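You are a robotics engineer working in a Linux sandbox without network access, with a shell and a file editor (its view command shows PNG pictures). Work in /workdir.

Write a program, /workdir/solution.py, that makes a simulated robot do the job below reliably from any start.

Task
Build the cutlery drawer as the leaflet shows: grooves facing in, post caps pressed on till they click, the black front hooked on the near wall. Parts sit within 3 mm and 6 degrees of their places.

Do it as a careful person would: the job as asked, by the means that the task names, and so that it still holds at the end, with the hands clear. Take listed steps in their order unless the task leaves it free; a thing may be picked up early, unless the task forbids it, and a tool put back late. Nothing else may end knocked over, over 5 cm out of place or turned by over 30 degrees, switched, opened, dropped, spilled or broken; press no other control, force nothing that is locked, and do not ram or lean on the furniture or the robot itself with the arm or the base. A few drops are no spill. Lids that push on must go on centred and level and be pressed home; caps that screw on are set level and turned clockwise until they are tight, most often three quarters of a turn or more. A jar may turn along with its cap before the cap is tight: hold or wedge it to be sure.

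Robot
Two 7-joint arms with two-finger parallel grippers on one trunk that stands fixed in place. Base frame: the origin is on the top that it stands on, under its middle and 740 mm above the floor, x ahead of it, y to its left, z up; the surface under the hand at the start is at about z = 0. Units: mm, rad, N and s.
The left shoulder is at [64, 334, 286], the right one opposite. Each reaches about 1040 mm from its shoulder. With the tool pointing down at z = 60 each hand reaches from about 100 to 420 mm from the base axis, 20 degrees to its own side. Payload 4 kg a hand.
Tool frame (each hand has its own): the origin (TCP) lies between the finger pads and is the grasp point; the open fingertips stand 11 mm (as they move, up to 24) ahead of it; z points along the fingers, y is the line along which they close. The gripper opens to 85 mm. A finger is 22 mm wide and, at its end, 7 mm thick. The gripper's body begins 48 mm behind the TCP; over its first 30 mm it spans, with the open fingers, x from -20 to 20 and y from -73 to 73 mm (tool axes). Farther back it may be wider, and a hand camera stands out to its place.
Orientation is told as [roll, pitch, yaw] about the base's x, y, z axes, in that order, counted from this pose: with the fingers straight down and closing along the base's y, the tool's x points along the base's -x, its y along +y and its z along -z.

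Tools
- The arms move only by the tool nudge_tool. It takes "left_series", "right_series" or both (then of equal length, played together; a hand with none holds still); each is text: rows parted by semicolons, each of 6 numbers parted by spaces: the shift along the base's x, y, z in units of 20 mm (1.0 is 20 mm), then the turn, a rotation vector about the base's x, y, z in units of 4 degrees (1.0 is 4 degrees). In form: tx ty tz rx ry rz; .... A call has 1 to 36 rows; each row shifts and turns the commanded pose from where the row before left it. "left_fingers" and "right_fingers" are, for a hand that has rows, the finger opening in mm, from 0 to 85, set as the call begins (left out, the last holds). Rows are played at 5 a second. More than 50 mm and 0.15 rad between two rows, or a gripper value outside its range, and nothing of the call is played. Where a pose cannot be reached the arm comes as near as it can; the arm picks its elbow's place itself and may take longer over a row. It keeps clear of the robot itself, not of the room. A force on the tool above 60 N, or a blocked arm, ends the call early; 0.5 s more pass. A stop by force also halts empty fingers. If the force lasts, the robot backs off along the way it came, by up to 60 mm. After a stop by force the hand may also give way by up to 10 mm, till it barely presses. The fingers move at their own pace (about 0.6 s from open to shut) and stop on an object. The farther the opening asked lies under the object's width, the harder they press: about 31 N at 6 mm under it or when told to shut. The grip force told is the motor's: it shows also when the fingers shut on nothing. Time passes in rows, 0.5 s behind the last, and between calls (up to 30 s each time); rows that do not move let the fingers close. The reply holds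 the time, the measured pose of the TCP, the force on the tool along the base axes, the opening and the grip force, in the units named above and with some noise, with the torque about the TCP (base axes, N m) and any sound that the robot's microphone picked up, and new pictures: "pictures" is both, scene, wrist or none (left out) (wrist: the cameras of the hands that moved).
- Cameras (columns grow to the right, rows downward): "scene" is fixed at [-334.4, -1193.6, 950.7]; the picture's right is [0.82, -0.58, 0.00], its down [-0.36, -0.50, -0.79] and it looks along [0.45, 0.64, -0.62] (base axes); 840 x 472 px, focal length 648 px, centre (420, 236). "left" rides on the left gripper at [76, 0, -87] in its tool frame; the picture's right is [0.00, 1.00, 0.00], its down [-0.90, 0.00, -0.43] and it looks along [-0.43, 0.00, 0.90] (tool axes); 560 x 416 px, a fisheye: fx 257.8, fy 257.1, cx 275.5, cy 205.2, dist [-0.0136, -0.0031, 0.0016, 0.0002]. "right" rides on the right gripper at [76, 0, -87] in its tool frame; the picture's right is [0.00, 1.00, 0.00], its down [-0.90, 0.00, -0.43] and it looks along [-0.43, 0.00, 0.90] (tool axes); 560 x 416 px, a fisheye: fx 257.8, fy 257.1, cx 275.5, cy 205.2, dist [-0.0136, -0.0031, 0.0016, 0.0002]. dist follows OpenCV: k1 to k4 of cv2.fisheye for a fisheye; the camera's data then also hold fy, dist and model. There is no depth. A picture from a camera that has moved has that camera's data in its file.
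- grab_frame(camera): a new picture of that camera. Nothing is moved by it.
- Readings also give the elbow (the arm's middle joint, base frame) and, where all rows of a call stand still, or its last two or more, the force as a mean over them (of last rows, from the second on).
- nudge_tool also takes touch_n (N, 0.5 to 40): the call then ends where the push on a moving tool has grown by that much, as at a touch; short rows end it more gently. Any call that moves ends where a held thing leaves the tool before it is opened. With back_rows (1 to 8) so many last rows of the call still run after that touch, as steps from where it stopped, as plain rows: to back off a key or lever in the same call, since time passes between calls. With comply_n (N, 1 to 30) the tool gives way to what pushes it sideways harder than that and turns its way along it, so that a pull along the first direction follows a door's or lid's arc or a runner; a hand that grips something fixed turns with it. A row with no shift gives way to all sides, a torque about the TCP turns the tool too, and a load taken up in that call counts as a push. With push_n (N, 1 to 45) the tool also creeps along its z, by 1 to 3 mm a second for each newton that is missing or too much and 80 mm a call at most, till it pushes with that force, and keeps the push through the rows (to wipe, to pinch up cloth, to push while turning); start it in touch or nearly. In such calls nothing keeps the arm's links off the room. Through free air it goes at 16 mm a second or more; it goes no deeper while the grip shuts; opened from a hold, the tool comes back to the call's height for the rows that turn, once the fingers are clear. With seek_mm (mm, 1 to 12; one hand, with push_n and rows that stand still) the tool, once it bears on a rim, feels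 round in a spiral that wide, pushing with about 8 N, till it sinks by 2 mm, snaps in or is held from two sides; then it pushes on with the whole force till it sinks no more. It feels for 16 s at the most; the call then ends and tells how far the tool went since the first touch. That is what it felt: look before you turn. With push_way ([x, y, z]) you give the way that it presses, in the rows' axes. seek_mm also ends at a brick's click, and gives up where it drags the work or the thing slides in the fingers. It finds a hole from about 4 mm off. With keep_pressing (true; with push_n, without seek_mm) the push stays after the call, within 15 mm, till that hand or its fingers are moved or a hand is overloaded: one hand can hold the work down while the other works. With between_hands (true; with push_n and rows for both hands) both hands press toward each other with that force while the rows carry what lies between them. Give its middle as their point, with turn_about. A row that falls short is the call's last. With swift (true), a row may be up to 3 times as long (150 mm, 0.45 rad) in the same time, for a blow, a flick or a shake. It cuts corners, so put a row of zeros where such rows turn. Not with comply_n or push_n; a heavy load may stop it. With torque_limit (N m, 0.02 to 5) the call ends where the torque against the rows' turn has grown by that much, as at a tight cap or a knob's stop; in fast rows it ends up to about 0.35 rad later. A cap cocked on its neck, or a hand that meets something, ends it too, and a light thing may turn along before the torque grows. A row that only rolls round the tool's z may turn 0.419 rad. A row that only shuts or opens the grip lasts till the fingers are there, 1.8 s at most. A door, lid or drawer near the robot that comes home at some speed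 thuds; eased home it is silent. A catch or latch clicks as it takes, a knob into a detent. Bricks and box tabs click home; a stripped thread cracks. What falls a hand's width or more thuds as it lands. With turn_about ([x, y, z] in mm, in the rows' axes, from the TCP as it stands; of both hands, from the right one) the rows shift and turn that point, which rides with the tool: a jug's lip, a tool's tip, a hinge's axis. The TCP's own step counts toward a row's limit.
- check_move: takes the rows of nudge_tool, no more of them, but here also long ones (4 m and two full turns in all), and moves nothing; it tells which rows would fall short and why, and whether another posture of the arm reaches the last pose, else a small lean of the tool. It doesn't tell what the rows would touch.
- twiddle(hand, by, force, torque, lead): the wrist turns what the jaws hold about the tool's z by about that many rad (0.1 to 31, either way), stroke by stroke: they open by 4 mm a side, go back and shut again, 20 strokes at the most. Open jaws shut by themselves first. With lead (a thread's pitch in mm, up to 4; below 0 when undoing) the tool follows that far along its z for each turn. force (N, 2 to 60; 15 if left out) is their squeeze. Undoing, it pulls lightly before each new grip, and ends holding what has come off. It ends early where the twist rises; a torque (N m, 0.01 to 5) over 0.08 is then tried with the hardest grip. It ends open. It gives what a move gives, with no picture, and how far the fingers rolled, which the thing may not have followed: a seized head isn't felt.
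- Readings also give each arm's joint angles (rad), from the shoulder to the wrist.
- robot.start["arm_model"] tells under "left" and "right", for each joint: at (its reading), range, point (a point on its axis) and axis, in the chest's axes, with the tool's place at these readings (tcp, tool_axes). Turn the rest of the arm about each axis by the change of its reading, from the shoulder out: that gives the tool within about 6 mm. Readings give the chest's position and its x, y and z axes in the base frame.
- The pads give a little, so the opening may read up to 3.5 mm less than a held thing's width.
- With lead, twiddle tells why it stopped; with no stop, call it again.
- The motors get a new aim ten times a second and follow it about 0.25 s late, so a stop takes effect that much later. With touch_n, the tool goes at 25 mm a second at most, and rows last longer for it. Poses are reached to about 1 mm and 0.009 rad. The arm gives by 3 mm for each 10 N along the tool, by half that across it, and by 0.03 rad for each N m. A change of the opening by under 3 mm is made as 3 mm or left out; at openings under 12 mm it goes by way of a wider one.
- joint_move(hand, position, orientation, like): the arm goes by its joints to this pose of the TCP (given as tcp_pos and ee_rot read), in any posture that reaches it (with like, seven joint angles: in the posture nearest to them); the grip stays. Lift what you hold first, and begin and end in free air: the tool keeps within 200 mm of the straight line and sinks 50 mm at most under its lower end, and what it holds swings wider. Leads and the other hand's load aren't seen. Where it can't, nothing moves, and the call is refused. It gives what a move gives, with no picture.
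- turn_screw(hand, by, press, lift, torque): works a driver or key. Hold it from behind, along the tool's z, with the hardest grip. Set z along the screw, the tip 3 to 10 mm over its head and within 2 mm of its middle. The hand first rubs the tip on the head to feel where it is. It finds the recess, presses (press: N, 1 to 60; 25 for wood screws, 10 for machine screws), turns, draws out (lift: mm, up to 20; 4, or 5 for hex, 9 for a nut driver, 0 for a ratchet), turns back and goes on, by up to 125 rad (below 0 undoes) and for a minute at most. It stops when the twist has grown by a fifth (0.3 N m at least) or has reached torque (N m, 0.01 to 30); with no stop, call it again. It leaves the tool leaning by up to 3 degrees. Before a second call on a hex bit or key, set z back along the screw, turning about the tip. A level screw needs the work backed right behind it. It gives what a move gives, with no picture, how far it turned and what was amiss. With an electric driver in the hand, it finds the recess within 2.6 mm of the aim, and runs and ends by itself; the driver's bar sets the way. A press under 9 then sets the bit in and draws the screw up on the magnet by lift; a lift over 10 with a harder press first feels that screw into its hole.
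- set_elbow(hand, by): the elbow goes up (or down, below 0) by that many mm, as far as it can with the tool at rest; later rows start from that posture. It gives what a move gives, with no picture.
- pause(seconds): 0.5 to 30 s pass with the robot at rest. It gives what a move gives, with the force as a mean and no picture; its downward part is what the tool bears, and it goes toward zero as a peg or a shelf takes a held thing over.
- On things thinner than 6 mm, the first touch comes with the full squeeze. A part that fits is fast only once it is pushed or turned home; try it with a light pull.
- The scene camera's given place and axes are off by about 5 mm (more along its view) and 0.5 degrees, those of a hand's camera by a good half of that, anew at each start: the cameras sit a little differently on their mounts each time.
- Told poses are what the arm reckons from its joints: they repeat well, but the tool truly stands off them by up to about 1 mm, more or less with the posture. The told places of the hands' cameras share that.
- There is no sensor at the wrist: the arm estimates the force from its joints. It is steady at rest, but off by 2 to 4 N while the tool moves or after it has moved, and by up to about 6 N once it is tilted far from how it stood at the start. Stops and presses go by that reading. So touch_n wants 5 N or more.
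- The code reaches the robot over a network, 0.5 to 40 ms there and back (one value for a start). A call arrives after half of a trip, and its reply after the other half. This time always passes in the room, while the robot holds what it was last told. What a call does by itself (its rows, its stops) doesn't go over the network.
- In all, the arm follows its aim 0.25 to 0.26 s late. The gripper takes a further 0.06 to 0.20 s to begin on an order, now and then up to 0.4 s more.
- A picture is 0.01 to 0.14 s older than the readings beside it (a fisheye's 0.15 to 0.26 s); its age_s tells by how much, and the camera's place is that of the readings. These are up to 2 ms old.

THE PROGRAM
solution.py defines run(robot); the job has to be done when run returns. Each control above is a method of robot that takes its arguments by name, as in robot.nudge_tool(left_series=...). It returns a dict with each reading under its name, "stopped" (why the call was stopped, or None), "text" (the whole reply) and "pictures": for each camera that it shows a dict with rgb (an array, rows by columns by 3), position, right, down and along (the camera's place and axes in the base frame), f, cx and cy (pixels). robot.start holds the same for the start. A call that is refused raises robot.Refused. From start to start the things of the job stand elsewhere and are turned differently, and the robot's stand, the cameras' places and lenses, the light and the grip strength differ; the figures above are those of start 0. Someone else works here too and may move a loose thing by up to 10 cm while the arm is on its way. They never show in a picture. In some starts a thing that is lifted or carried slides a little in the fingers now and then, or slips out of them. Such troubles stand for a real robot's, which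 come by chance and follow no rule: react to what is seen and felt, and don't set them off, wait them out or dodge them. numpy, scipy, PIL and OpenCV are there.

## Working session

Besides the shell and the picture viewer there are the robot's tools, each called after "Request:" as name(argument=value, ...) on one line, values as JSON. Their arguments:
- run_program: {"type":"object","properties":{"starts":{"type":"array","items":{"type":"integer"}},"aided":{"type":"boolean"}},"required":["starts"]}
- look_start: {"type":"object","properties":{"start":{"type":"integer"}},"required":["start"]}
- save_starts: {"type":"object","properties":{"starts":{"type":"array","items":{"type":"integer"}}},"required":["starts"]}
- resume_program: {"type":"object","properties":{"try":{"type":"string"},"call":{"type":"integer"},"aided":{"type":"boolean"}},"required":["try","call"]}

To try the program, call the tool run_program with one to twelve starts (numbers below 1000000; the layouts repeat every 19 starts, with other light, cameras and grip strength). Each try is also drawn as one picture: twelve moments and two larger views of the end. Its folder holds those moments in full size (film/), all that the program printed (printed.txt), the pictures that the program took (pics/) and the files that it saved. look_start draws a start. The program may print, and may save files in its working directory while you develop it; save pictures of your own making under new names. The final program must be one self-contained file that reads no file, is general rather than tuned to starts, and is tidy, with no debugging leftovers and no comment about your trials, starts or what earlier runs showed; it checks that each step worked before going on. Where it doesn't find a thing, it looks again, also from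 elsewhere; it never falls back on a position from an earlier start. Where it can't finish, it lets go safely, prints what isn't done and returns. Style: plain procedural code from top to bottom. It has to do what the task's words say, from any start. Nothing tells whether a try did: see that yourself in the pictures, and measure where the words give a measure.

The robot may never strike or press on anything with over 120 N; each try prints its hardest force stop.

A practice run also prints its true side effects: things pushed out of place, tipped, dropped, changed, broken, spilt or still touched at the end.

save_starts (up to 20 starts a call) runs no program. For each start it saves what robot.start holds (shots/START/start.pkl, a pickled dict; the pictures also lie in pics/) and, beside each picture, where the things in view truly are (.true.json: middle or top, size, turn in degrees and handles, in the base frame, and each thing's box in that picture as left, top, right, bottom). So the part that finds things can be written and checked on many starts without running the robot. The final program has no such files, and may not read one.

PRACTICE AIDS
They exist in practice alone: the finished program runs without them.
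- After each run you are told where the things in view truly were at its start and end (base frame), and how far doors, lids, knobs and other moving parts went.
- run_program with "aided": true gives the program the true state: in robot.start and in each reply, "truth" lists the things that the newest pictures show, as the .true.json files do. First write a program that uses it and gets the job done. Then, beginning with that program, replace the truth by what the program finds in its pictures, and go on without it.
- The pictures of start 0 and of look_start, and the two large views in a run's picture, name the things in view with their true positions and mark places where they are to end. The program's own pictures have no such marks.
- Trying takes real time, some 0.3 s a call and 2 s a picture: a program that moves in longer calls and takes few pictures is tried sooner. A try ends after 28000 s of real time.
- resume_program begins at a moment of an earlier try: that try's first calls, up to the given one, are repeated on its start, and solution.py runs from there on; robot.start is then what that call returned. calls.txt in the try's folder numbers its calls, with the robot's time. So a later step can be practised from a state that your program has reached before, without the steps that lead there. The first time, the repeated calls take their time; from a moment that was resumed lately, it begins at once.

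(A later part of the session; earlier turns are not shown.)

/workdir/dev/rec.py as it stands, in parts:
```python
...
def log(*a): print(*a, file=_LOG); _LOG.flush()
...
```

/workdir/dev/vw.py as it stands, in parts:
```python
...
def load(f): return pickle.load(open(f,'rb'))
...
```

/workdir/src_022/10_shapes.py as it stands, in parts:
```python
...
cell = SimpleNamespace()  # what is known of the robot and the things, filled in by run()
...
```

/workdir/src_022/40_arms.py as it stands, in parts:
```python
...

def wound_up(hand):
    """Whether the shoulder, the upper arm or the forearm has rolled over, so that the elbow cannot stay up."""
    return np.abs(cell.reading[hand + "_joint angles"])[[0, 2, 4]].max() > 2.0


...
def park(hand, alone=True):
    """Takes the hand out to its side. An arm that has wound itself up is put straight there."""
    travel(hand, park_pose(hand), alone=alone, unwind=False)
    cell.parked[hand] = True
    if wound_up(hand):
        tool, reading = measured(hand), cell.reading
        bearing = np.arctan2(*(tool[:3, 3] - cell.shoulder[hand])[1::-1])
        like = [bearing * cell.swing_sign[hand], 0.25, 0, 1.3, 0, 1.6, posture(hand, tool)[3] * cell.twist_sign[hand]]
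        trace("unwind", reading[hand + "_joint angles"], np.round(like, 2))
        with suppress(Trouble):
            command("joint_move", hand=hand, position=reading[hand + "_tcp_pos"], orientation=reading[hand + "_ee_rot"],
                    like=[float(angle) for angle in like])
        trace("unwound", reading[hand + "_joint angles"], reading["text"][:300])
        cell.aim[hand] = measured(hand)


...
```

```bash
cd /workdir; python - <<'E'
import re
p='src/40_arms.py'; s=open(p).read()
s=s.replace('''def wound_up(hand):
    """Whether the shoulder, the upper arm or the forearm has rolled over, so that the elbow cannot stay up."""
    return np.abs(cell.reading[hand + "_joint angles"])[[0, 2, 4]].max() > 2.0
''','''def wound_up(hand, limit=2.0):
    """Whether the shoulder, the upper arm or the forearm has rolled over, so that the elbow cannot stay up."""
    return np.abs(cell.reading[hand + "_joint angles"])[[0, 2, 4]].max() > limit
''')
s=s.replace('''    cell.parked[hand] = True
    if wound_up(hand):''','''    cell.parked[hand] = True
    if wound_up(hand, 1.3):''')
open(p,'w').write(s)
E
cat > mk_final.sh <<'E'
#!/bin/bash
cd /workdir; cat src/[1-9]*.py | grep -v -E '^\s*(for plan in plans: )?trace\(' > ${1:-solution.py}; python -m pyflakes ${1:-solution.py} 2>/dev/null || python -m py_compile ${1:-solution.py}
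E
chmod +x mk_final.sh; ./mk_final.sh /tmp/final.py; grep -n trace /tmp/final.py; wc /tmp/final.py; python -m pyflakes --version; awk 'length>120 {print FILENAME":"FNR": "length}' src/[1-9]*.py | wc -l;  awk 'length>120 && !/trace\(/ {print FILENAME":"FNR": "$0}' src/[1-9]*.py
```

```text
 1950 12584 94237 /tmp/final.py
24
src/20_vision.py:127:         slope = contrast = np.maximum(gaussian_filter1d(colours / cell.white[view.hand] @ (200, 0, -200), 3, order=1), 0)
src/40_arms.py:102:     """A way through the stops that keeps clear, also of the points beside, and keeps the last joint in range, or None."""
src/50_steps.py:182:         cost += easy(hand, take, hull) + 0.3 * cell.parked[hand] + 0.1 * abs(wrap(heading(take) - heading(cell.aim[hand])))
src/50_steps.py:193:     return next((plan for plan in sorted(plans, key=lambda plan: plan.cost) if plan.cost < np.inf and workable(plan)), None)
src/50_steps.py:307:         poses.append(tool_for(load, raised(start, -down) @ pose(along, across, rz=turn / max(80, load.form.size[0] / 2))))
src/50_steps.py:399:         return [(BOTTOM, drawer)] + [(form, drawer @ seat @ pose(*shift)) for (form, seat), shift in zip(cell.built, shifts)]
src/60_fallen.py:18:     """How much each pixel has the form's colour, and whether it counts: not where the hand or a known thing may be the cause."""
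src/60_fallen.py:74:     """The poses, turned anyhow or lying level, in which a part near the centre best explains the colours in the views."""
src/60_fallen.py:163:     stands = [(nearest_hand(centre), apply(pose(*centre, rz=angle), (radius, 0, 0)), height, angle + np.arange(-2, 3) * 0.6)
src/60_fallen.py:249:         for offset, angle, depth, side in itertools.product(offsets, np.arange(0, 360, 15) * DEG, (22, 15, 8.5, 5), (0, np.pi)):
src/60_fallen.py:260:     """Whether the points of a hand that comes along its own axis to this pose keep clear of the bench and the things."""
src/60_fallen.py:278:             and all(np.isfinite(easy(plan.hand, stop, points)) for stop in (tool, start, raised(tool, 125), raised(start, 80))))
src/60_fallen.py:292:         if has_room(part.at @ plan.grip, hand_points(plan.width), scenery(part), 0.0, -0.7) and accessible(plan, part.at):
src/60_fallen.py:315:         if slot.form is form and lean_of(rest) < DEG and not any(overlaps(slot, part.form, part.at) for part in cell.loose):
src/60_fallen.py:322:     hull = np.concatenate([hand_points(plan.wide)[::11], apply(np.linalg.inv(plan.grip), box_points(plan.form.bulk, 40))])
src/60_fallen.py:323:     costs = [cost + easy(plan.hand, at @ plan.grip, hull) + np.linalg.norm((at - plan.part.at)[:2, 3]) / 600 for cost, at in places]
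src/60_fallen.py:338:                  for plan in (giver, taker) for by in (0, 110)) + (np.inf if lowest(giver.form, at) < 115 else at[2, 3] / 200)
src/70_run.py:8:     places = [(cost, at) for cost, at in free_places(load.form, rest) if np.linalg.norm((at - load.origin)[:2, 3]) > 100]
python3.13: No module named pyflakes
```

```bash
cd /workdir; cat dev/drop.py; cat dev/ev2.py; cat dev/ed.py; python dev/ev2.py 022_start | cut -c1-330
```

```text
# ---- development only: lets go of loads on purpose, early in the transport
_RNG = [None]; _DONE = set(); LIMIT = 1450
DROP_P = {LONG_WALL: 0.4, SHORT_WALL: 0.5, LONG_DIVIDER: 0.7, CROSS_DIVIDER: 0.6, BIN: 0.5, CAP: 0.4, FRONT: 1.0}
def _drop(load):
    rng = _RNG[0]
    here = cell.aim[load.hand]; way = (cell.drawer @ load.seat)[:3, 3] - (here @ load.held)[:3, 3]
    f = max(0, rng.uniform(-0.15, 0.6 if load.form in (CAP, BIN) else 0.45)); up = 0 if f == 0 else max(0, 108 - (here @ load.held)[2, 3])
    glide(load.hand, raised(here, up))
    glide(load.hand, pose(way[0] * f, way[1] * f, up) @ here @ pose(*rng.normal(0, 2, 2), 0, *rng.normal(0, 0.05, 3)))
    trace('!DROP', load.form.name, np.round((cell.aim[load.hand] @ load.held)[:3, 3]))
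    play(load.hand, [cell.aim[load.hand]] * 3, min(85, load.width + 8))
    if load.width > 70: play(load.hand, [cell.aim[load.hand]] * 3, 60)
    raise Trouble('dropped on purpose')
_take_aim = take_aim
def take_aim(load):
    if len(cell.built) not in _DONE:
        _DONE.add(len(cell.built))
        if _RNG[0].random() < DROP_P[load.form]: _drop(load)
    return _take_aim(load)
class _Over(Exception): pass
_command = command
def command(control, **arguments):
    if cell.reading['time_s'] > LIMIT: raise _Over()
    return _command(control, **arguments)
def _drills(forms):
    for form in itertools.cycle(forms):
        log('=====', 'drill', form.name, cell.reading['time_s'], 'cpu', round(_tm.process_time()))
        trouble, dropped = None, False
        for attempt in range(6):
            try:
                recover(form, trouble, attempt)
                if dropped: break
                load = approach(form); pick_up(load); dropped = True; _drop(load)
            except Trouble as error:
                trace('TROUBLE', error); trouble = error
        else:
            trace('!GAVE UP'); cell.astray = []
def run(robot):
    seed = int(np.asarray(robot.start['pictures']['left']['rgb']).astype(np.int64).sum()); _RNG[0] = np.random.default_rng(seed)
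    mode = MODES[seed % len(MODES)]; trace('!MODE', mode, _os.getcwd())
    wake(robot)
    try:
        survey()
        if mode == 'late':
            for form in (LONG_WALL, SHORT_WALL): DROP_P[form] = 0
        if mode == 'end':
            for form in BOARDS: DROP_P[form] = 0
            DROP_P[BIN] = 0.5; DROP_P[CAP] = 0.5; DROP_P[FRONT] = 0.7
        if mode in ('walls', 'late', 'end'):
            for form in SEATS:
                while free_seats(form): fit_part(form)
        elif mode == 'small': _drills([CAP, BIN])
        elif mode == 'front':
            DROP_P[LONG_WALL] = 0; fit_part(LONG_WALL); fit_part(LONG_WALL); _drills([FRONT])
    except Trouble as trouble: print('Not done:', trouble)
    except _Over: print('time is up')
MODES = ['end']
import sys,re,glob
def sh(s): return re.sub(r'\s+',' ',s).replace('[ ','[').replace('. ',' ').replace('.]',']').replace('.0,',',').replace('.0]',']').replace(', ',' ').replace(' ]',']').strip()
AB={'long wall':'lw','short wall':'sw','long divider':'ld','cross divider':'cd','post cap':'pc','front':'f','bin':'b'}
for a in sys.argv[1:]:
  for d in sorted(glob.glob('/workdir/runs/%s*'%a)):
    out='--- '+d.split('/')[-1]; head=None; view=0
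    for l in open(d+'/log.txt'):
        l=sh(l)
        for k,v in AB.items(): l=l.replace('the '+k,v).replace(k,v)
        w=l.split()
        if l.startswith('view'): view=w[1]
        elif l.startswith('====='): head='\n'+' '.join(w[1:3])+' t%d:'%float(w[3]); continue
        e=None
        if l.startswith('# !MODE'): out+=' '+w[2]
        elif l.startswith('# !DROP'): e='DROP'
        elif l.startswith('# !'): e=l[2:]
        elif l.startswith('# TROUBLE') and 'on purpose' not in l: e='<<'+l[10:].split(';')[0][:110]+'>>'
        elif l.startswith('# located'):
            m=re.findall(r'-?\d+\.?\d*',l); C=[float(x) for x in m[:3]]; e='\n   v%s L %s[%d %d %d] (%s %s %s) s%s'%(view,w[2],*C,*m[3:7])
        elif l.startswith('# truly'):
            m=re.findall(r'-?\d+\.?\d*',l); e='T d[%d %d %d] t%s z%s-%s'%(*[round(C[k]-float(m[k])) for k in range(3)],m[3],m[-2],m[-1])
        elif l.startswith('# rescue'): e='R:%s %s%d'%(w[2],w[3][0],float(w[4]))
        elif l.startswith('# set down'): e='sd%.0f'%float(w[3])
        if e:
            if head: out+=head; head=None
            out+=' '+e
    print(out)
def rep(f,old,new,cnt=1):
    p='/workdir/src/'+f if not f.startswith('/') else p0(f); s=open(p).read()
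    assert s.count(old)>=1,('not found',f,old[:60])
    assert cnt==0 or s.count(old)==cnt,('ambiguous',f,old[:60],s.count(old))
    open(p,'w').write(s.replace(old,new))
def p0(f): return f
def between_rep(f,a,b,new):
    p='/workdir/src/'+f; s=open(p).read(); i=s.index(a); j=s.index(b,i+1) if b else len(s)
    open(p,'w').write(s[:i]+new+s[j:])
S,V,F,A,T='10_shapes.py','20_vision.py','30_search.py','40_arms.py','50_steps.py'
--- 022_start100
2 sw t212: <<the left hand did not get there (stopped in row 5 (left hand): the held thing left the tool>> 
   v33 L sw[263 32 46] (0 -0 90) s1.27 T d[1 -2 0] t0 z16-76 R:sw l10 sd0 
   v37 L sw[259 17 34] (0 0 90) s1.13 T d[1 -2 0] t0 z4-64
--- 022_start102
3 sw t291: <<sw has slid in the fingers>> sd-0
--- 022_start90
2 sw t208: <<the left hand did not get there (stopped in row 7 (left hand): the held thing left the tool>> 
   v33 L sw[348 107 41] (-0 -1 89) s1.16 T d[1 0 0] t0 z12-72 R:sw l10 <<sw is not in the fingers>> 
   v41 L sw[348 107 42] (0 -2 88) s1.19 T d[2 0 0] t0 z12-72 R:sw l10 sd-0 
   v45 L sw[309 -75 34] (0 0 90) s1.19 T d[-2 -1 1] t0 z4-64
--- 022_start91
0 lw t88: <<lw does not go into its place>> sd-0
--- 022_start92
6 cd t435: <<cd has slid in the fingers>> sd1
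--- 022_start93
2 sw t209: <<the left hand did not get there (stopped in row 9 (left hand): the held thing left the tool>> 
   v33 L sw[353 140 42] (0 0 89) s1.17 T d[-1 0 0] t0 z12-72 R:sw r10 <<the right hand did not get there (it fell short)>> 
   v37 L sw[353 140 42] (0 0 90) s1.17 T d[-1 0 1] t0 z12-72 R:sw l10 sd1 
   v41 L sw[308 -73 33] (0 0 90) s1.14 T d[0 0 0] t0 z4-64
11 pc t910: <<pc is not in the fingers>> 
   v89 L pc[148 244 7] (-0 8 82) s1.09 T d[0 1 -1] t0 z0-15
--- 022_start94
--- 022_start95
14 f t860: <<f is not in the fingers>> 
   v81 L f[215 43 43] (-0 0 89) s1.09 T d[4 1 -1] t0 z4-84
--- 022_start96
9 b t614: <<the right hand did not get there (it fell short)>> sd-0
--- 022_start97
--- 022_start98
1 lw t168: <<lw does not go into its place>> sd-1
--- 022_start99
9 b t618: <<the fingers met something on their way to b>> 
   v67 L b[196 -272 28] (-0 -0 90) s1.29 T d[-1 0 0] t0 z0-56
```

```bash
cd /workdir; for s in 100 90 93; do echo == $s; grep -m1 -B9 "TROUBLE" runs/022_start$s/log.txt | cut -c1-230; done; grep -m1 -B9 "TROUBLE" runs/022_start99/log.txt | cut -c1-230; for r in 019 020; do python dev/ev2.py ${r}_start | grep -E "<<" | cut -c1-140; done
```

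```text
== 100
# near 0.54 0.96
# pre short wall left [260.01  18.33   4.07   0.     0.    -0.  ] [  6.     0.   -60.3   -0.     0.    -3.14] 10.0
  218.1 l 2 to [266.   18.3 124.4] err [-0.5  0.5 -0.7] [-0.1  0.3 -0.1] F [-0.6, -1.2, 0.8] M [0.27, -0.07, 0.09] w 28.1 E 93 J 0.5 0.5 -0.6 2.0 0.4 0.8 1.8  
  219.0 l 2 to [266.   18.3  92.4] err [-0.3  0.5  0.4] [ 0.   0.3 -0.1] F [-0.7, -1.9, -0.6] M [0.31, 0.1, 0.12] w 28.1 E 95 J 0.6 0.6 -0.6 2.0 0.5 0.7 1.7  
  221.1 l 8 to [266.   18.3  64.4] err [ 0.2 -0.1  0.2] [-0.1  0.3 -0.1] F [-0.8, -0.6, 0.3] M [0.01, -0.05, 0.21] w 28.1 E 94 J 0.6 0.6 -0.5 2.1 0.5 0.6 1.7 {'touch_n': 7} 
  222.4 l 3 to [266.   18.3  64.4] err [ 0.2 -0.   0.2] [-0.1  0.2 -0.1] F [-0.9, -0.3, 0.3] M [0.02, -0.06, 0.21] w 9.9 E 94 J 0.6 0.6 -0.5 2.1 0.5 0.6 1.7  
  224.1 l 6 to [266.   18.3 164.4] err [-0.1  0.8  0.7] [-0.1  0.3  0. ] F [0.8, -3.8, -1.0] M [0.53, 0.01, 0.1] w 9.9 E 84 J 0.5 0.4 -0.6 1.9 0.3 0.9 1.8  
# elbow [-72. -42.  10.]
  226.7 l 9 to [286.9 127.9 168.9] err [-13.2 -68.5  -0.1] [ -0.2  -0.2 -35.9] F [-0.7, -1.5, -0.2] M [0.2, -0.13, 0.16] w 1.5 E 44 J 0.6 0.3 -0.4 2.0 0.1 0.8 1.7  ['stopped in row 5 (left hand): the held thing left the tool']
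# TROUBLE the left hand did not get there (stopped in row 5 (left hand): the held thing left the tool; the commanded pose is now the measured one)
== 90
# pre short wall left [310.35 -73.99   4.01   0.     0.    -0.  ] [  6.     0.   -60.3   -0.     0.    -3.14] 10.0
  221.8 l 2 to [316.4 -74.  124.3] err [-0.1 -0.  -0.5] [ 0.   0.1 -0.1] F [-0.7, 0.7, 1.4] M [-0.12, 0.05, 0.1] w 28.1 E 132 J 0.6 0.7 -0.7 1.6 0.6 1.0 1.7  
  222.8 l 2 to [316.4 -74.   92.3] err [ 0.6 -0.1 -0.3] [ 0.   0.1 -0.1] F [-0.5, 0.4, 0.5] M [0.21, 0.06, 0.17] w 28.1 E 133 J 0.6 0.8 -0.7 1.7 0.6 0.9 1.6  
  224.9 l 8 to [316.4 -74.   64.3] err [ 1.  -0.  -0.3] [-0.1  0.  -0.1] F [-0.9, 1.6, -0.3] M [-0.04, -0.02, 0.14] w 28.1 E 133 J 0.6 0.8 -0.7 1.7 0.6 0.9 1.6 {'touch_n': 7} 
  226.4 l 3 to [316.4 -74.   64.3] err [0.6 0.2 0.3] [-0.   0.  -0.1] F [-1.2, 1.8, 0.0] M [-0.12, -0.1, 0.16] w 10.0 E 133 J 0.6 0.8 -0.7 1.7 0.6 0.9 1.6  
  228.2 l 6 to [316.4 -74.  164.3] err [0.6 0.3 0.3] [ 0.   0.1 -0.1] F [-1.3, 2.0, -1.5] M [-0.1, -0.22, 0.08] w 10.0 E 130 J 0.5 0.7 -0.8 1.6 0.5 1.1 1.7  
# elbow [-112.  -58.   30.]
  232.3 l 9 to [336.6  49.7 168.6] err [-0.5  0.7  0.2] [-0.2  0.1 -0.3] F [0.1, 1.3, -1.6] M [-0.18, 0.06, -0.03] w 10.0 E 2 J 0.8 0.4 0.0 1.9 -0.0 0.9 1.4  
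  234.0 l 9 to [359.4 188.8 168.6] err [ -8.4 -46.2   0.9] [ -0.5   0.1 -21.7] F [-0.9, 0.8, -1.6] M [0.07, -0.21, 0.02] w 0.8 E 13 J 0.7 0.3 0.2 2.0 -0.1 0.8 0.9  ['heard: thud', 'stopped in row 7 (left hand): the held thing left
# TROUBLE the left hand did not get there (stopped in row 7 (left hand): the held thing left the tool; the commanded pose is now the measured one)
== 93
# pre short wall left [309.15 -73.57   4.08   0.     0.    -0.  ] [  6.     0.   -60.3   -0.     0.    -3.14] 10.0
  215.9 l 2 to [315.1 -73.6 124.4] err [-0.4  0.9 -1.5] [0.  0.2 0.2] F [-0.1, 0.7, 0.7] M [-0.07, 0.04, -0.05] w 28.5 E 95 J 0.7 0.7 -0.5 1.7 0.4 0.9 1.8  
  216.8 l 2 to [315.1 -73.6  92.4] err [-0.   0.6 -1.1] [-0.2  0.1  0.1] F [1.1, 0.9, 0.7] M [-0.2, 0.17, 0.08] w 28.5 E 96 J 0.7 0.7 -0.5 1.7 0.4 0.9 1.8  
  218.9 l 7 to [315.1 -73.6  64.4] err [0.4 0.9 0.1] [-0.3  0.1  0.1] F [0.5, 1.4, 0.2] M [-0.27, 0.22, 0.3] w 28.5 E 96 J 0.7 0.8 -0.5 1.7 0.5 0.8 1.7 {'touch_n': 7} 
  220.2 l 3 to [315.1 -73.6  64.4] err [0.4 0.9 0. ] [-0.3  0.1  0.1] F [0.4, 0.9, 0.4] M [-0.23, 0.21, 0.27] w 10.0 E 96 J 0.7 0.8 -0.5 1.7 0.5 0.8 1.7  
  221.9 l 6 to [315.1 -73.6 164.4] err [0.5 0.4 0.6] [-0.3  0.1  0.1] F [-0.4, 0.8, -3.1] M [-0.09, 0.0, 0.13] w 10.0 E 95 J 0.6 0.6 -0.6 1.6 0.4 1.0 1.8  
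# elbow [-82. -45.  16.]
  226.2 l 9 to [335.6  49.9 168.5] err [0.3 0.6 0.5] [-0.  -0.5  0.1] F [1.0, 0.6, -1.8] M [-0.14, 0.15, -0.06] w 10.0 E 31 J 1.0 0.4 0.3 1.9 -0.1 0.9 1.5  
  228.4 l 9 to [358.6 188.9 168.5] err [ -1.1 -15.3   0. ] [-0.1 -0.  -7.1] F [0.1, -1.5, 0.3] M [0.29, -0.03, -0.17] w 2.5 E 50 J 1.0 0.3 0.6 2.1 -0.2 0.8 0.9  ['heard: thud', 'stopped in row 9 (left hand): the held thing left th
# TROUBLE the left hand did not get there (stopped in row 9 (left hand): the held thing left the tool; the commanded pose is now the measured one)
===== 9 bin 618.1 cpu 32
  621.7 l 10 to [ 155.1 -211.9  143.6] err [0.9 0.2 1.2] [ 0.1 -0.3 -0.2] F [1.2, -0.7, -2.2] M [0.07, 0.28, -0.07] w 70.8 E 28 J 1.2 0.7 -0.1 1.3 -0.1 1.1 -1.3  
  view 59 approach 
# near 0.51 0.97
# pre bin left [ 153.26 -211.92   -0.24    0.      0.     -0.01] [  3.08   0.   -65.15   0.    -0.16  -0.  ] 55.0
  624.2 l 1 to [ 156.3 -211.9  124.9] err [-0.5 -0.2 -0.8] [-0.1  0.2 -0.1] F [1.1, -1.1, -0.1] M [0.12, 0.29, -0.04] w 70.8 E 28 J 1.2 0.8 -0.1 1.3 -0.1 1.1 -1.3  
  625.1 l 2 to [ 156.3 -211.9   80.9] err [-0.2  0.  -1.1] [-0.1  0.2 -0.1] F [0.6, -2.1, -1.8] M [0.37, 0.25, -0.09] w 70.8 E 30 J 1.2 0.8 -0.1 1.4 -0.1 1.0 -1.3  
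  626.5 l 4 to [ 156.3 -211.9   64.9] err [ 0.1 -0.2  8. ] [-0.2  0.1 -0.1] F [0.0, 1.0, 0.3] M [-0.13, 0.01, 0.04] w 71.2 E 29 J 1.2 0.8 -0.1 1.4 -0.1 1.0 -1.3 {'touch_n': 7} ['stopped in row 4 (left hand): the force on the tool 
  627.2 l 1 to [ 156.2 -211.9   80.1] err [-0.1  0.2 -0.1] [-0.1  0.1 -0.1] F [0.9, 0.6, -2.0] M [-0.14, 0.18, -0.05] w 70.8 E 29 J 1.2 0.8 -0.1 1.4 -0.1 1.0 -1.3  
# TROUBLE the fingers met something on their way to the bin
   v99 L pc[295 175 14] (-87 0 3) s0.79 T d[112 119 6] t0 z0-15 <<pc is not found where it was lost>>
   v143 L pc[160 169 7] (7 2 83) s0.7 T d[-183 -19 -20] t90 z11-44 <<pc is not found where it was lost>>
12 pc t1407: <<no hand can take pc straight to its place>> T d[-318 -131 -72] t0 z72-87
5 cd t313: <<cd does not go into its place>> sd1
   v109 L b[138 -58 49] (26 -18 58) s0.32 T d[-17 32 22] t0 z0-56 R:b r55 <<the right hand did not get there (it fell short)>> T d[-17 32 22
9 b t537: <<b does not go into its place>> sd11 <<the right hand did not get there (it fell short)>> <<the right hand did not get there (it 
   v65 L b[424 -347 32] (3 -3 86) s0.97 T d[0 -1 4] t0 z0-56 R:b r55 <<b is not in the fingers>> 
   v70 L b[368 -416 29] (-2 -2 87) s1.06 T d[-2 1 2] t0 z0-56 <<the right hand did not get there (stopped in row 8 (right hand): the held th
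   v83 L b[417 141 93] (40 33 -32) s1.28 T d[-2 0 1] t125 z36-147 R:b l56 R:b r55 <<the other hand did not get hold of b>>
5 cd t304: <<cd does not go into its place>> sd-1
   v52 L b[470 -313 28] (-0 -0 90) s1.23 T d[0 0 0] t0 z0-56 <<the right hand did not get there (stopped in row 6 (right hand): the held thi
   v65 L b[423 -349 27] (0 -0 90) s1.24 T d[-1 0 0] t0 z0-56 <<the right hand did not get there (stopped in row 7 (right hand): the held thi
   v78 L b[422 -350 28] (-0 -0 90) s1.26 T d[-1 0 0] t0 z0-56 <<the right hand did not get there (stopped in row 7 (right hand): the held th
   v91 L b[424 -350 27] (0 0 90) s1.23 T d[0 0 0] t0 z0-56 <<the right hand did not get there (stopped in row 7 (right hand): the held thing
   v104 L b[153 -89 28] (0 0 90) s1.25 T d[0 0 0] t0 z0-56 <<b does not go into its place>> sd0 <<b does not go into its place>> sd0 <<b doe
0 lw t79: <<lw has slid in the fingers>> sd-0 <<lw has slid in the fingers>> sd7 <<lw has slid in the fingers>> sd-0
1 lw t263: <<lw has slid in the fingers>> sd6
2 sw t353: <<sw has slid in the fingers>> sd-0 <<sw has slid in the fingers>> sd6 <<sw has slid in the fingers>> sd19 <<sw has slid in the f
   v72 L sw[314 -74 34] (0 0 90) s1.2 T d[0 1 0] t0 z4-64 <<sw has slid in the fingers>> sd-0 <<sw is not in the fingers>> 
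   v105 L sw[312 -74 33] (0 0 90) s1.15 T d[0 1 0] t180 z4-64 <<sw has slid in the fingers>> sd7 <<sw has slid in the fingers>> sd0 <<sw has
   v83 L b[228 -25 181] (18 -3 71) s0.13 T d[-197 129 153] t0 z0-56 <<b is not found where it was lost>>
   v125 L pc[457 307 21] (77 0 13) s0.49 T d[88 160 2] t0 z12-27 <<pc is not found where it was lost>>
13 pc t1409: <<no hand can take pc straight to its place>> T d[169 -326 -74] t0 z72-87
5 cd t332: <<cd is not in the fingers>> 
   v38 L cd[263 -568 24] (0 -1 89) s1.05 T d[1 0 -1] t0 z4-46 <<cd has slid in the fingers>> sd1
6 cd t470: <<the right hand did not get there (stopped in row 5 (right hand): the held thing left the tool>> 
8 b t743: <<b is not in the fingers>> 
   v93 L b[103 -19 27] (0 -90 0) s1.09 T d[0 1 -1] t90 z0-55 R:b l56 R:b r55 <<b is not in the fingers>> 
1 lw t147: <<lw has slid in the fingers>> sd6
2 sw t237: <<sw has slid in the fingers>> sd9
6 cd t481: <<cd has slid in the fingers>> sd10
10 pc t734: <<pc is not in the fingers>> 
   v69 L pc[255 26 7] (4 3 85) s1.13 T d[0 -1 0] t0 z0-15 <<the fingers met something on their way to pc>> 
   v78 L pc[255 26 7] (3 4 85) s1.14 T d[0 -1 0] t0 z0-15 <<the fingers met something on their way to pc>> 
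   v87 L pc[256 25 6] (4 5 84) s1.11 T d[0 -1 -1] t0 z0-15 <<the fingers met something on their way to pc>> 
13 pc t1340: <<pc is not in the fingers>> 
5 cd t316: <<cd does not go into its place>> sd-1
8 b t539: <<b is not in the fingers>> 
   v97 L pc[222 282 7] (2 7 82) s0.68 T d[-148 162 -13] t0 z12-27 <<pc is not found where it was lost>>
13 pc t1329: <<no hand can take pc straight to its place>> 
   v47 L b[397 -381 88] (29 -36 -41) s1.03 T d[17 0 1] t48 z33-141 R:b r56 R:b l55 <<the other hand did not get hold of b>> sd-0 
   v93 L pc[103 -734 7] (6 3 83) s1.09 T d[-1 0 -1] t0 z0-15 <<pc is not in the fingers>> 
   v117 L f[163 -54 28] (0 54 36) s1.14 T d[2 0 2] t55 z-23-77 R:f r16 <<the right hand finds no clear way>> sd-0 
   v53 L pc[172 -262 7] (2 -6 84) s1.12 T d[0 2 -1] t0 z0-15 <<pc is not in the fingers>> 
   v94 L pc[449 -170 10] (13 11 -73) s0.57 T d[163 87 -14] t0 z16-31 <<pc is not found where it was lost>> <<the left hand did not get there
13 pc t1385: <<no hand can take pc straight to its place>> 
2 sw t182: <<sw has slid in the fingers>> sd2
6 cd t426: <<cd has slid in the fingers>> sd4
8 b t580: <<b is not in the fingers>> 
   v56 L b[272 -351 26] (1 0 89) s1.22 T d[-1 -1 -2] t0 z0-56 <<b does not go into its place>> sd-3
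   v105 L pc[217 271 6] (-7 -0 83) s0.62 T d[-146 187 -13] t180 z12-27 <<pc is not found where it was lost>>
0 lw t84: <<the right hand did not get there (stopped in row 1 (right hand): the held thing left the tool>> 
5 cd t524: <<cd does not go into its place>> sd-2
0 lw t82: <<lw has slid in the fingers>> <<lw is not in the fingers>> 
   v26 L lw[289 43 33] (-0 -0 90) s1.13 T d[0 0 -1] t0 z4-64 <<lw does not go into its place>> sd5
5 cd t557: <<cd does not go into its place>> sd-2 <<cd has slid in the fingers>> sd-0
6 cd t733: <<cd has slid in the fingers>> sd-0 <<cd does not go into its place>> sd-2 <<cd has slid in the fingers>> sd-0
11 pc t1200: <<pc is not in the fingers>> 
   v110 L pc[179 -335 6] (-1 6 83) s1.1 T d[0 -1 -1] t0 z0-15 <<pc does not go into its place>> <<pc is stuck>> 
7 cd t490: <<cd does not go into its place>> sd-6 <<cd does not go into its place>> sd3
8 b t682: <<b is not in the fingers>> 
9 b t875: <<b is not in the fingers>> 
10 pc t991: <<pc does not go into its place>> sd-4 <<pc does not go into its place>> sd-4
4 ld t309: <<ld has slid in the fingers>> sd1
8 b t587: <<the fingers met something on their way to b>> 
5 cd t383: <<cd is not in the fingers>> 
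   v52 L cd[260 -612 24] (0 -0 90) s1.14 T d[1 0 -1] t0 z4-46 <<cd has slid in the fingers>> sd-1 <<cd has slid in the fingers>> sd1
11 pc t922: <<pc does not go into its place>> sd-5
12 pc t1014: <<the left hand did not get there (it fell short)>> <<the left hand did not get there (it fell short)>> <<the left hand did not
5 cd t379: <<cd has slid in the fingers>> sd-0 <<cd has slid in the fingers>> sd-1 <<cd has slid in the fingers>> sd-0 <<cd has slid in the 
9 b t599: <<b is not in the fingers>> 
13 pc t843: <<pc does not go into its place>> sd-5 <<pc does not go into its place>> sd-5
12 pc t744: <<pc is not in the fingers>> 
5 cd t361: <<cd is not in the fingers>> 
7 cd t554: <<cd is not in the fingers>> 
2 sw t203: <<sw is not in the fingers>> 
   v33 L sw[309 -54 31] (0 -53 37) s1.18 T d[0 0 0] t54 z10-53 R:sw l10 <<the fingers met something on their way to the fallen sw>> 
9 b t894: <<b is not in the fingers>> 
   v91 L b[247 -294 27] (-0 0 90) s1.29 T d[0 0 0] t0 z0-56 <<the left hand did not get there (stopped in row 9 (left hand): the held thing 
```

```bash
cd /workdir; for r in $(ls runs | cut -d_ -f1 | sort -u); do n=$(ls -d runs/${r}_* | wc -l); d=$(grep -l '!MODE' runs/${r}_*/log.txt 2>/dev/null | wc -l); echo -n "$r:$n/$d  "; done; echo; python - <<'E'
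import glob,re,numpy as np
tot=0
for d in sorted(glob.glob('/workdir/runs/0[012]*_start*')):
    try: L=open(d+'/log.txt').read().split('\n')
    except: continue
    if any('!MODE' in l or '!DROP' in l for l in L): continue
    if not any(l.startswith('===== 14') for l in L): continue
    tot+=1
    step=None; lifts=0; t0=None; prev=None; ev=[]; lastw=None; held=False
    for l in L:
        if l.startswith('====='): step=' '.join(l.split()[1:-3])
        m=re.match(r'\s+([\d.]+) ([lr]) (\d+) to \[(.*?)\] err \[(.*?)\].* w ([-\d.]+)',l)
        if m:
            t=float(m[1]); p=np.array(m[4].split(),float)+np.array(m[5].split(),float); w=float(m[6])
            if prev is not None and m[3]=='3' and np.linalg.norm(p-prev[1])<3 and w<prev[2]-8:
                t0,p0=t,p; lifts+=1
            if 'left the tool' in l:
                ev.append('%s lift%d dt%.1f dz%d dxy%d'%(step,lifts,t-t0,p[2]-p0[2],np.linalg.norm((p-p0)[:2])))
            prev=(t,p,w)
    if ev: print(d.split('/')[-1],' | '.join(ev))
print(tot)
E
```

```text
002:1/0  003:1/0  004:1/0  005:1/0  006:1/0  007:2/0  008:1/0  009:8/0  010:3/0  011:3/0  012:2/0  013:4/0  014:1/0  015:8/0  016:12/0  017:2/0  018:12/12  019:12/12  020:12/0  021:1/0  022:12/0  
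016_start42 0 long wall lift1 dt2.0 dz100 dxy0 | 4 long divider lift6 dt1.9 dz100 dxy0 | 13 post cap lift21 dt2.4 dz106 dxy0 | 14 front lift23 dt1.7 dz79 dxy0
016_start49 0 long wall lift1 dt1.6 dz87 dxy0 | 1 long wall lift3 dt1.5 dz93 dxy0 | 1 long wall lift4 dt1.5 dz81 dxy0
020_start78 0 long wall lift1 dt4.0 dz105 dxy207
020_start79 0 long wall lift1 dt23.7 dz25 dxy1
020_start81 8 bin lift11 dt1.7 dz100 dxy0
020_start88 5 cross divider lift6 dt1.6 dz94 dxy0 | 7 cross divider lift9 dt1.8 dz100 dxy0
020_start89 2 short wall lift3 dt1.7 dz100 dxy0 | 9 bin lift13 dt5.3 dz107 dxy250
022_start100 2 short wall lift3 dt4.3 dz104 dxy41
022_start90 2 short wall lift3 dt7.6 dz104 dxy219 | 2 short wall lift4 dt1.6 dz25 dxy0
022_start93 2 short wall lift3 dt8.2 dz104 dxy249
022_start95 14 front lift15 dt1.8 dz100 dxy0
37
```

```bash
cd /workdir; python - <<'E'
import glob,re,pickle,numpy as np,itertools
from scipy.optimize import linear_sum_assignment
POSTS=np.array([(90,130),(90,-130),(-90,130),(-90,-130)],float)
def over(a,b):
    t=np.linspace(0,1,200)[:,None]; p=a+(b-a)*t
    return ((abs(p[:,0])<95)&(abs(p[:,1])<135)).mean()*np.linalg.norm(b-a)
seen=set()
for d in sorted(glob.glob('/workdir/runs/02[02]_start*')):
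    k=int(d.split('start')[1])%19
    if k in seen: continue
    try: s=pickle.load(open(d+'/s10.pkl','rb')); s2=pickle.load(open(d+'/s14.pkl','rb'))
    except Exception as e: continue
    seen.add(k)
    inv=np.linalg.inv(s['drawer'])
    caps=np.array([(inv@at)[:2,3] for f,at in s['loose'] if f==5])
    pre=[np.array(re.search(r'\[(.*?)\]',l)[1].split(),float)[:2] for l in open(d+'/log.txt') if l.startswith('# pre post cap')]
    pre=[(inv@np.r_[p,0,1])[:2] for p in pre]; u=[]
    for p in pre:
        if not u or np.linalg.norm(p-u[-1])>10: u.append(p)
    seats=[l[:2,3] for f,l in s2['built'] if f==5]
    C=np.array([[over(c,p) for c in caps] for p in POSTS]); i,j=linear_sum_assignment(C)
    print(k,caps.round().astype(int).tolist(),'now',[int(over(a,b)) for a,b in zip(u,seats)],'of',int(sum(np.linalg.norm(a-b) for a,b in zip(u,seats))),'best',int(C[i,j].sum()))
E
```

```text
2 [[-218, 14], [-176, 45], [-155, -77], [-190, 119]] now [197, 188, 7, 13] of 970 best 388
3 [[-193, -24], [-231, 79], [-145, 63], [-175, -137]] now [210, 184, 6, 19] of 942 best 386
4 [[-237, -40], [-204, 51], [-162, 115], [-129, -115]] now [208, 256, 32, 9] of 1186 best 383
5 [[-218, 12], [-147, -17], [-208, -43], [-146, 68]] now [213, 194, 7, 7] of 942 best 401
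6 [[-225, -68], [-159, 113], [-190, 53], [-129, 70]] now [217, 254, 6, 26] of 1053 best 392
9 [[-229, -1], [-144, -86], [-207, -113], [-153, 110]] now [250, 257, 7, 5] of 969 best 385
10 [[-204, -2], [-253, -29], [-143, 21], [-152, 104]] now [204, 219, 7, 13] of 1075 best 398
11 [[-211, -25], [-136, -41], [-176, -105], [-147, 62]] now [231, 237, 8, 5] of 871 best 397
12 [[-201, 7], [-177, -132], [-229, 67], [-151, 72]] now [258, 239, 6, 8] of 1017 best 388
13 [[-219, -6], [-149, -19], [-197, 88], [-130, 50]] now [217, 238, 7, 12] of 999 best 408
7 [[-233, 26], [-156, -56], [-195, 111], [-179, 48]] now [232, 204, 7, 13] of 1047 best 393
14 [[-170, -8], [-160, -80], [-201, 96], [-143, 80]] now [240, 203, 5, 20] of 951 best 389
15 [[-139, 125], [-173, -35], [-215, 91], [-151, 71]] now [218, 274, 7, 10] of 993 best 398
16 [[-222, 12], [-193, -41], [-217, 74], [-131, -139]] now [289, 194, 7, 9] of 1068 best 323
17 [[-168, 111], [-175, -86], [-135, -33], [-176, 60]] now [239, 226, 5, 8] of 1001 best 390
18 [[-190, -48], [-178, 15], [-137, 119], [-186, 116]] now [219, 274, 8, 14] of 1082 best 393
0 [[-173, 16], [-185, -143], [-159, 143], [-212, 80]] now [201, 274, 5, 5] of 886 best 215
1 [[-167, -1], [-227, -24], [-204, 48], [-171, 101]] now [204, 205, 6, 15] of 1026 best 396
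```

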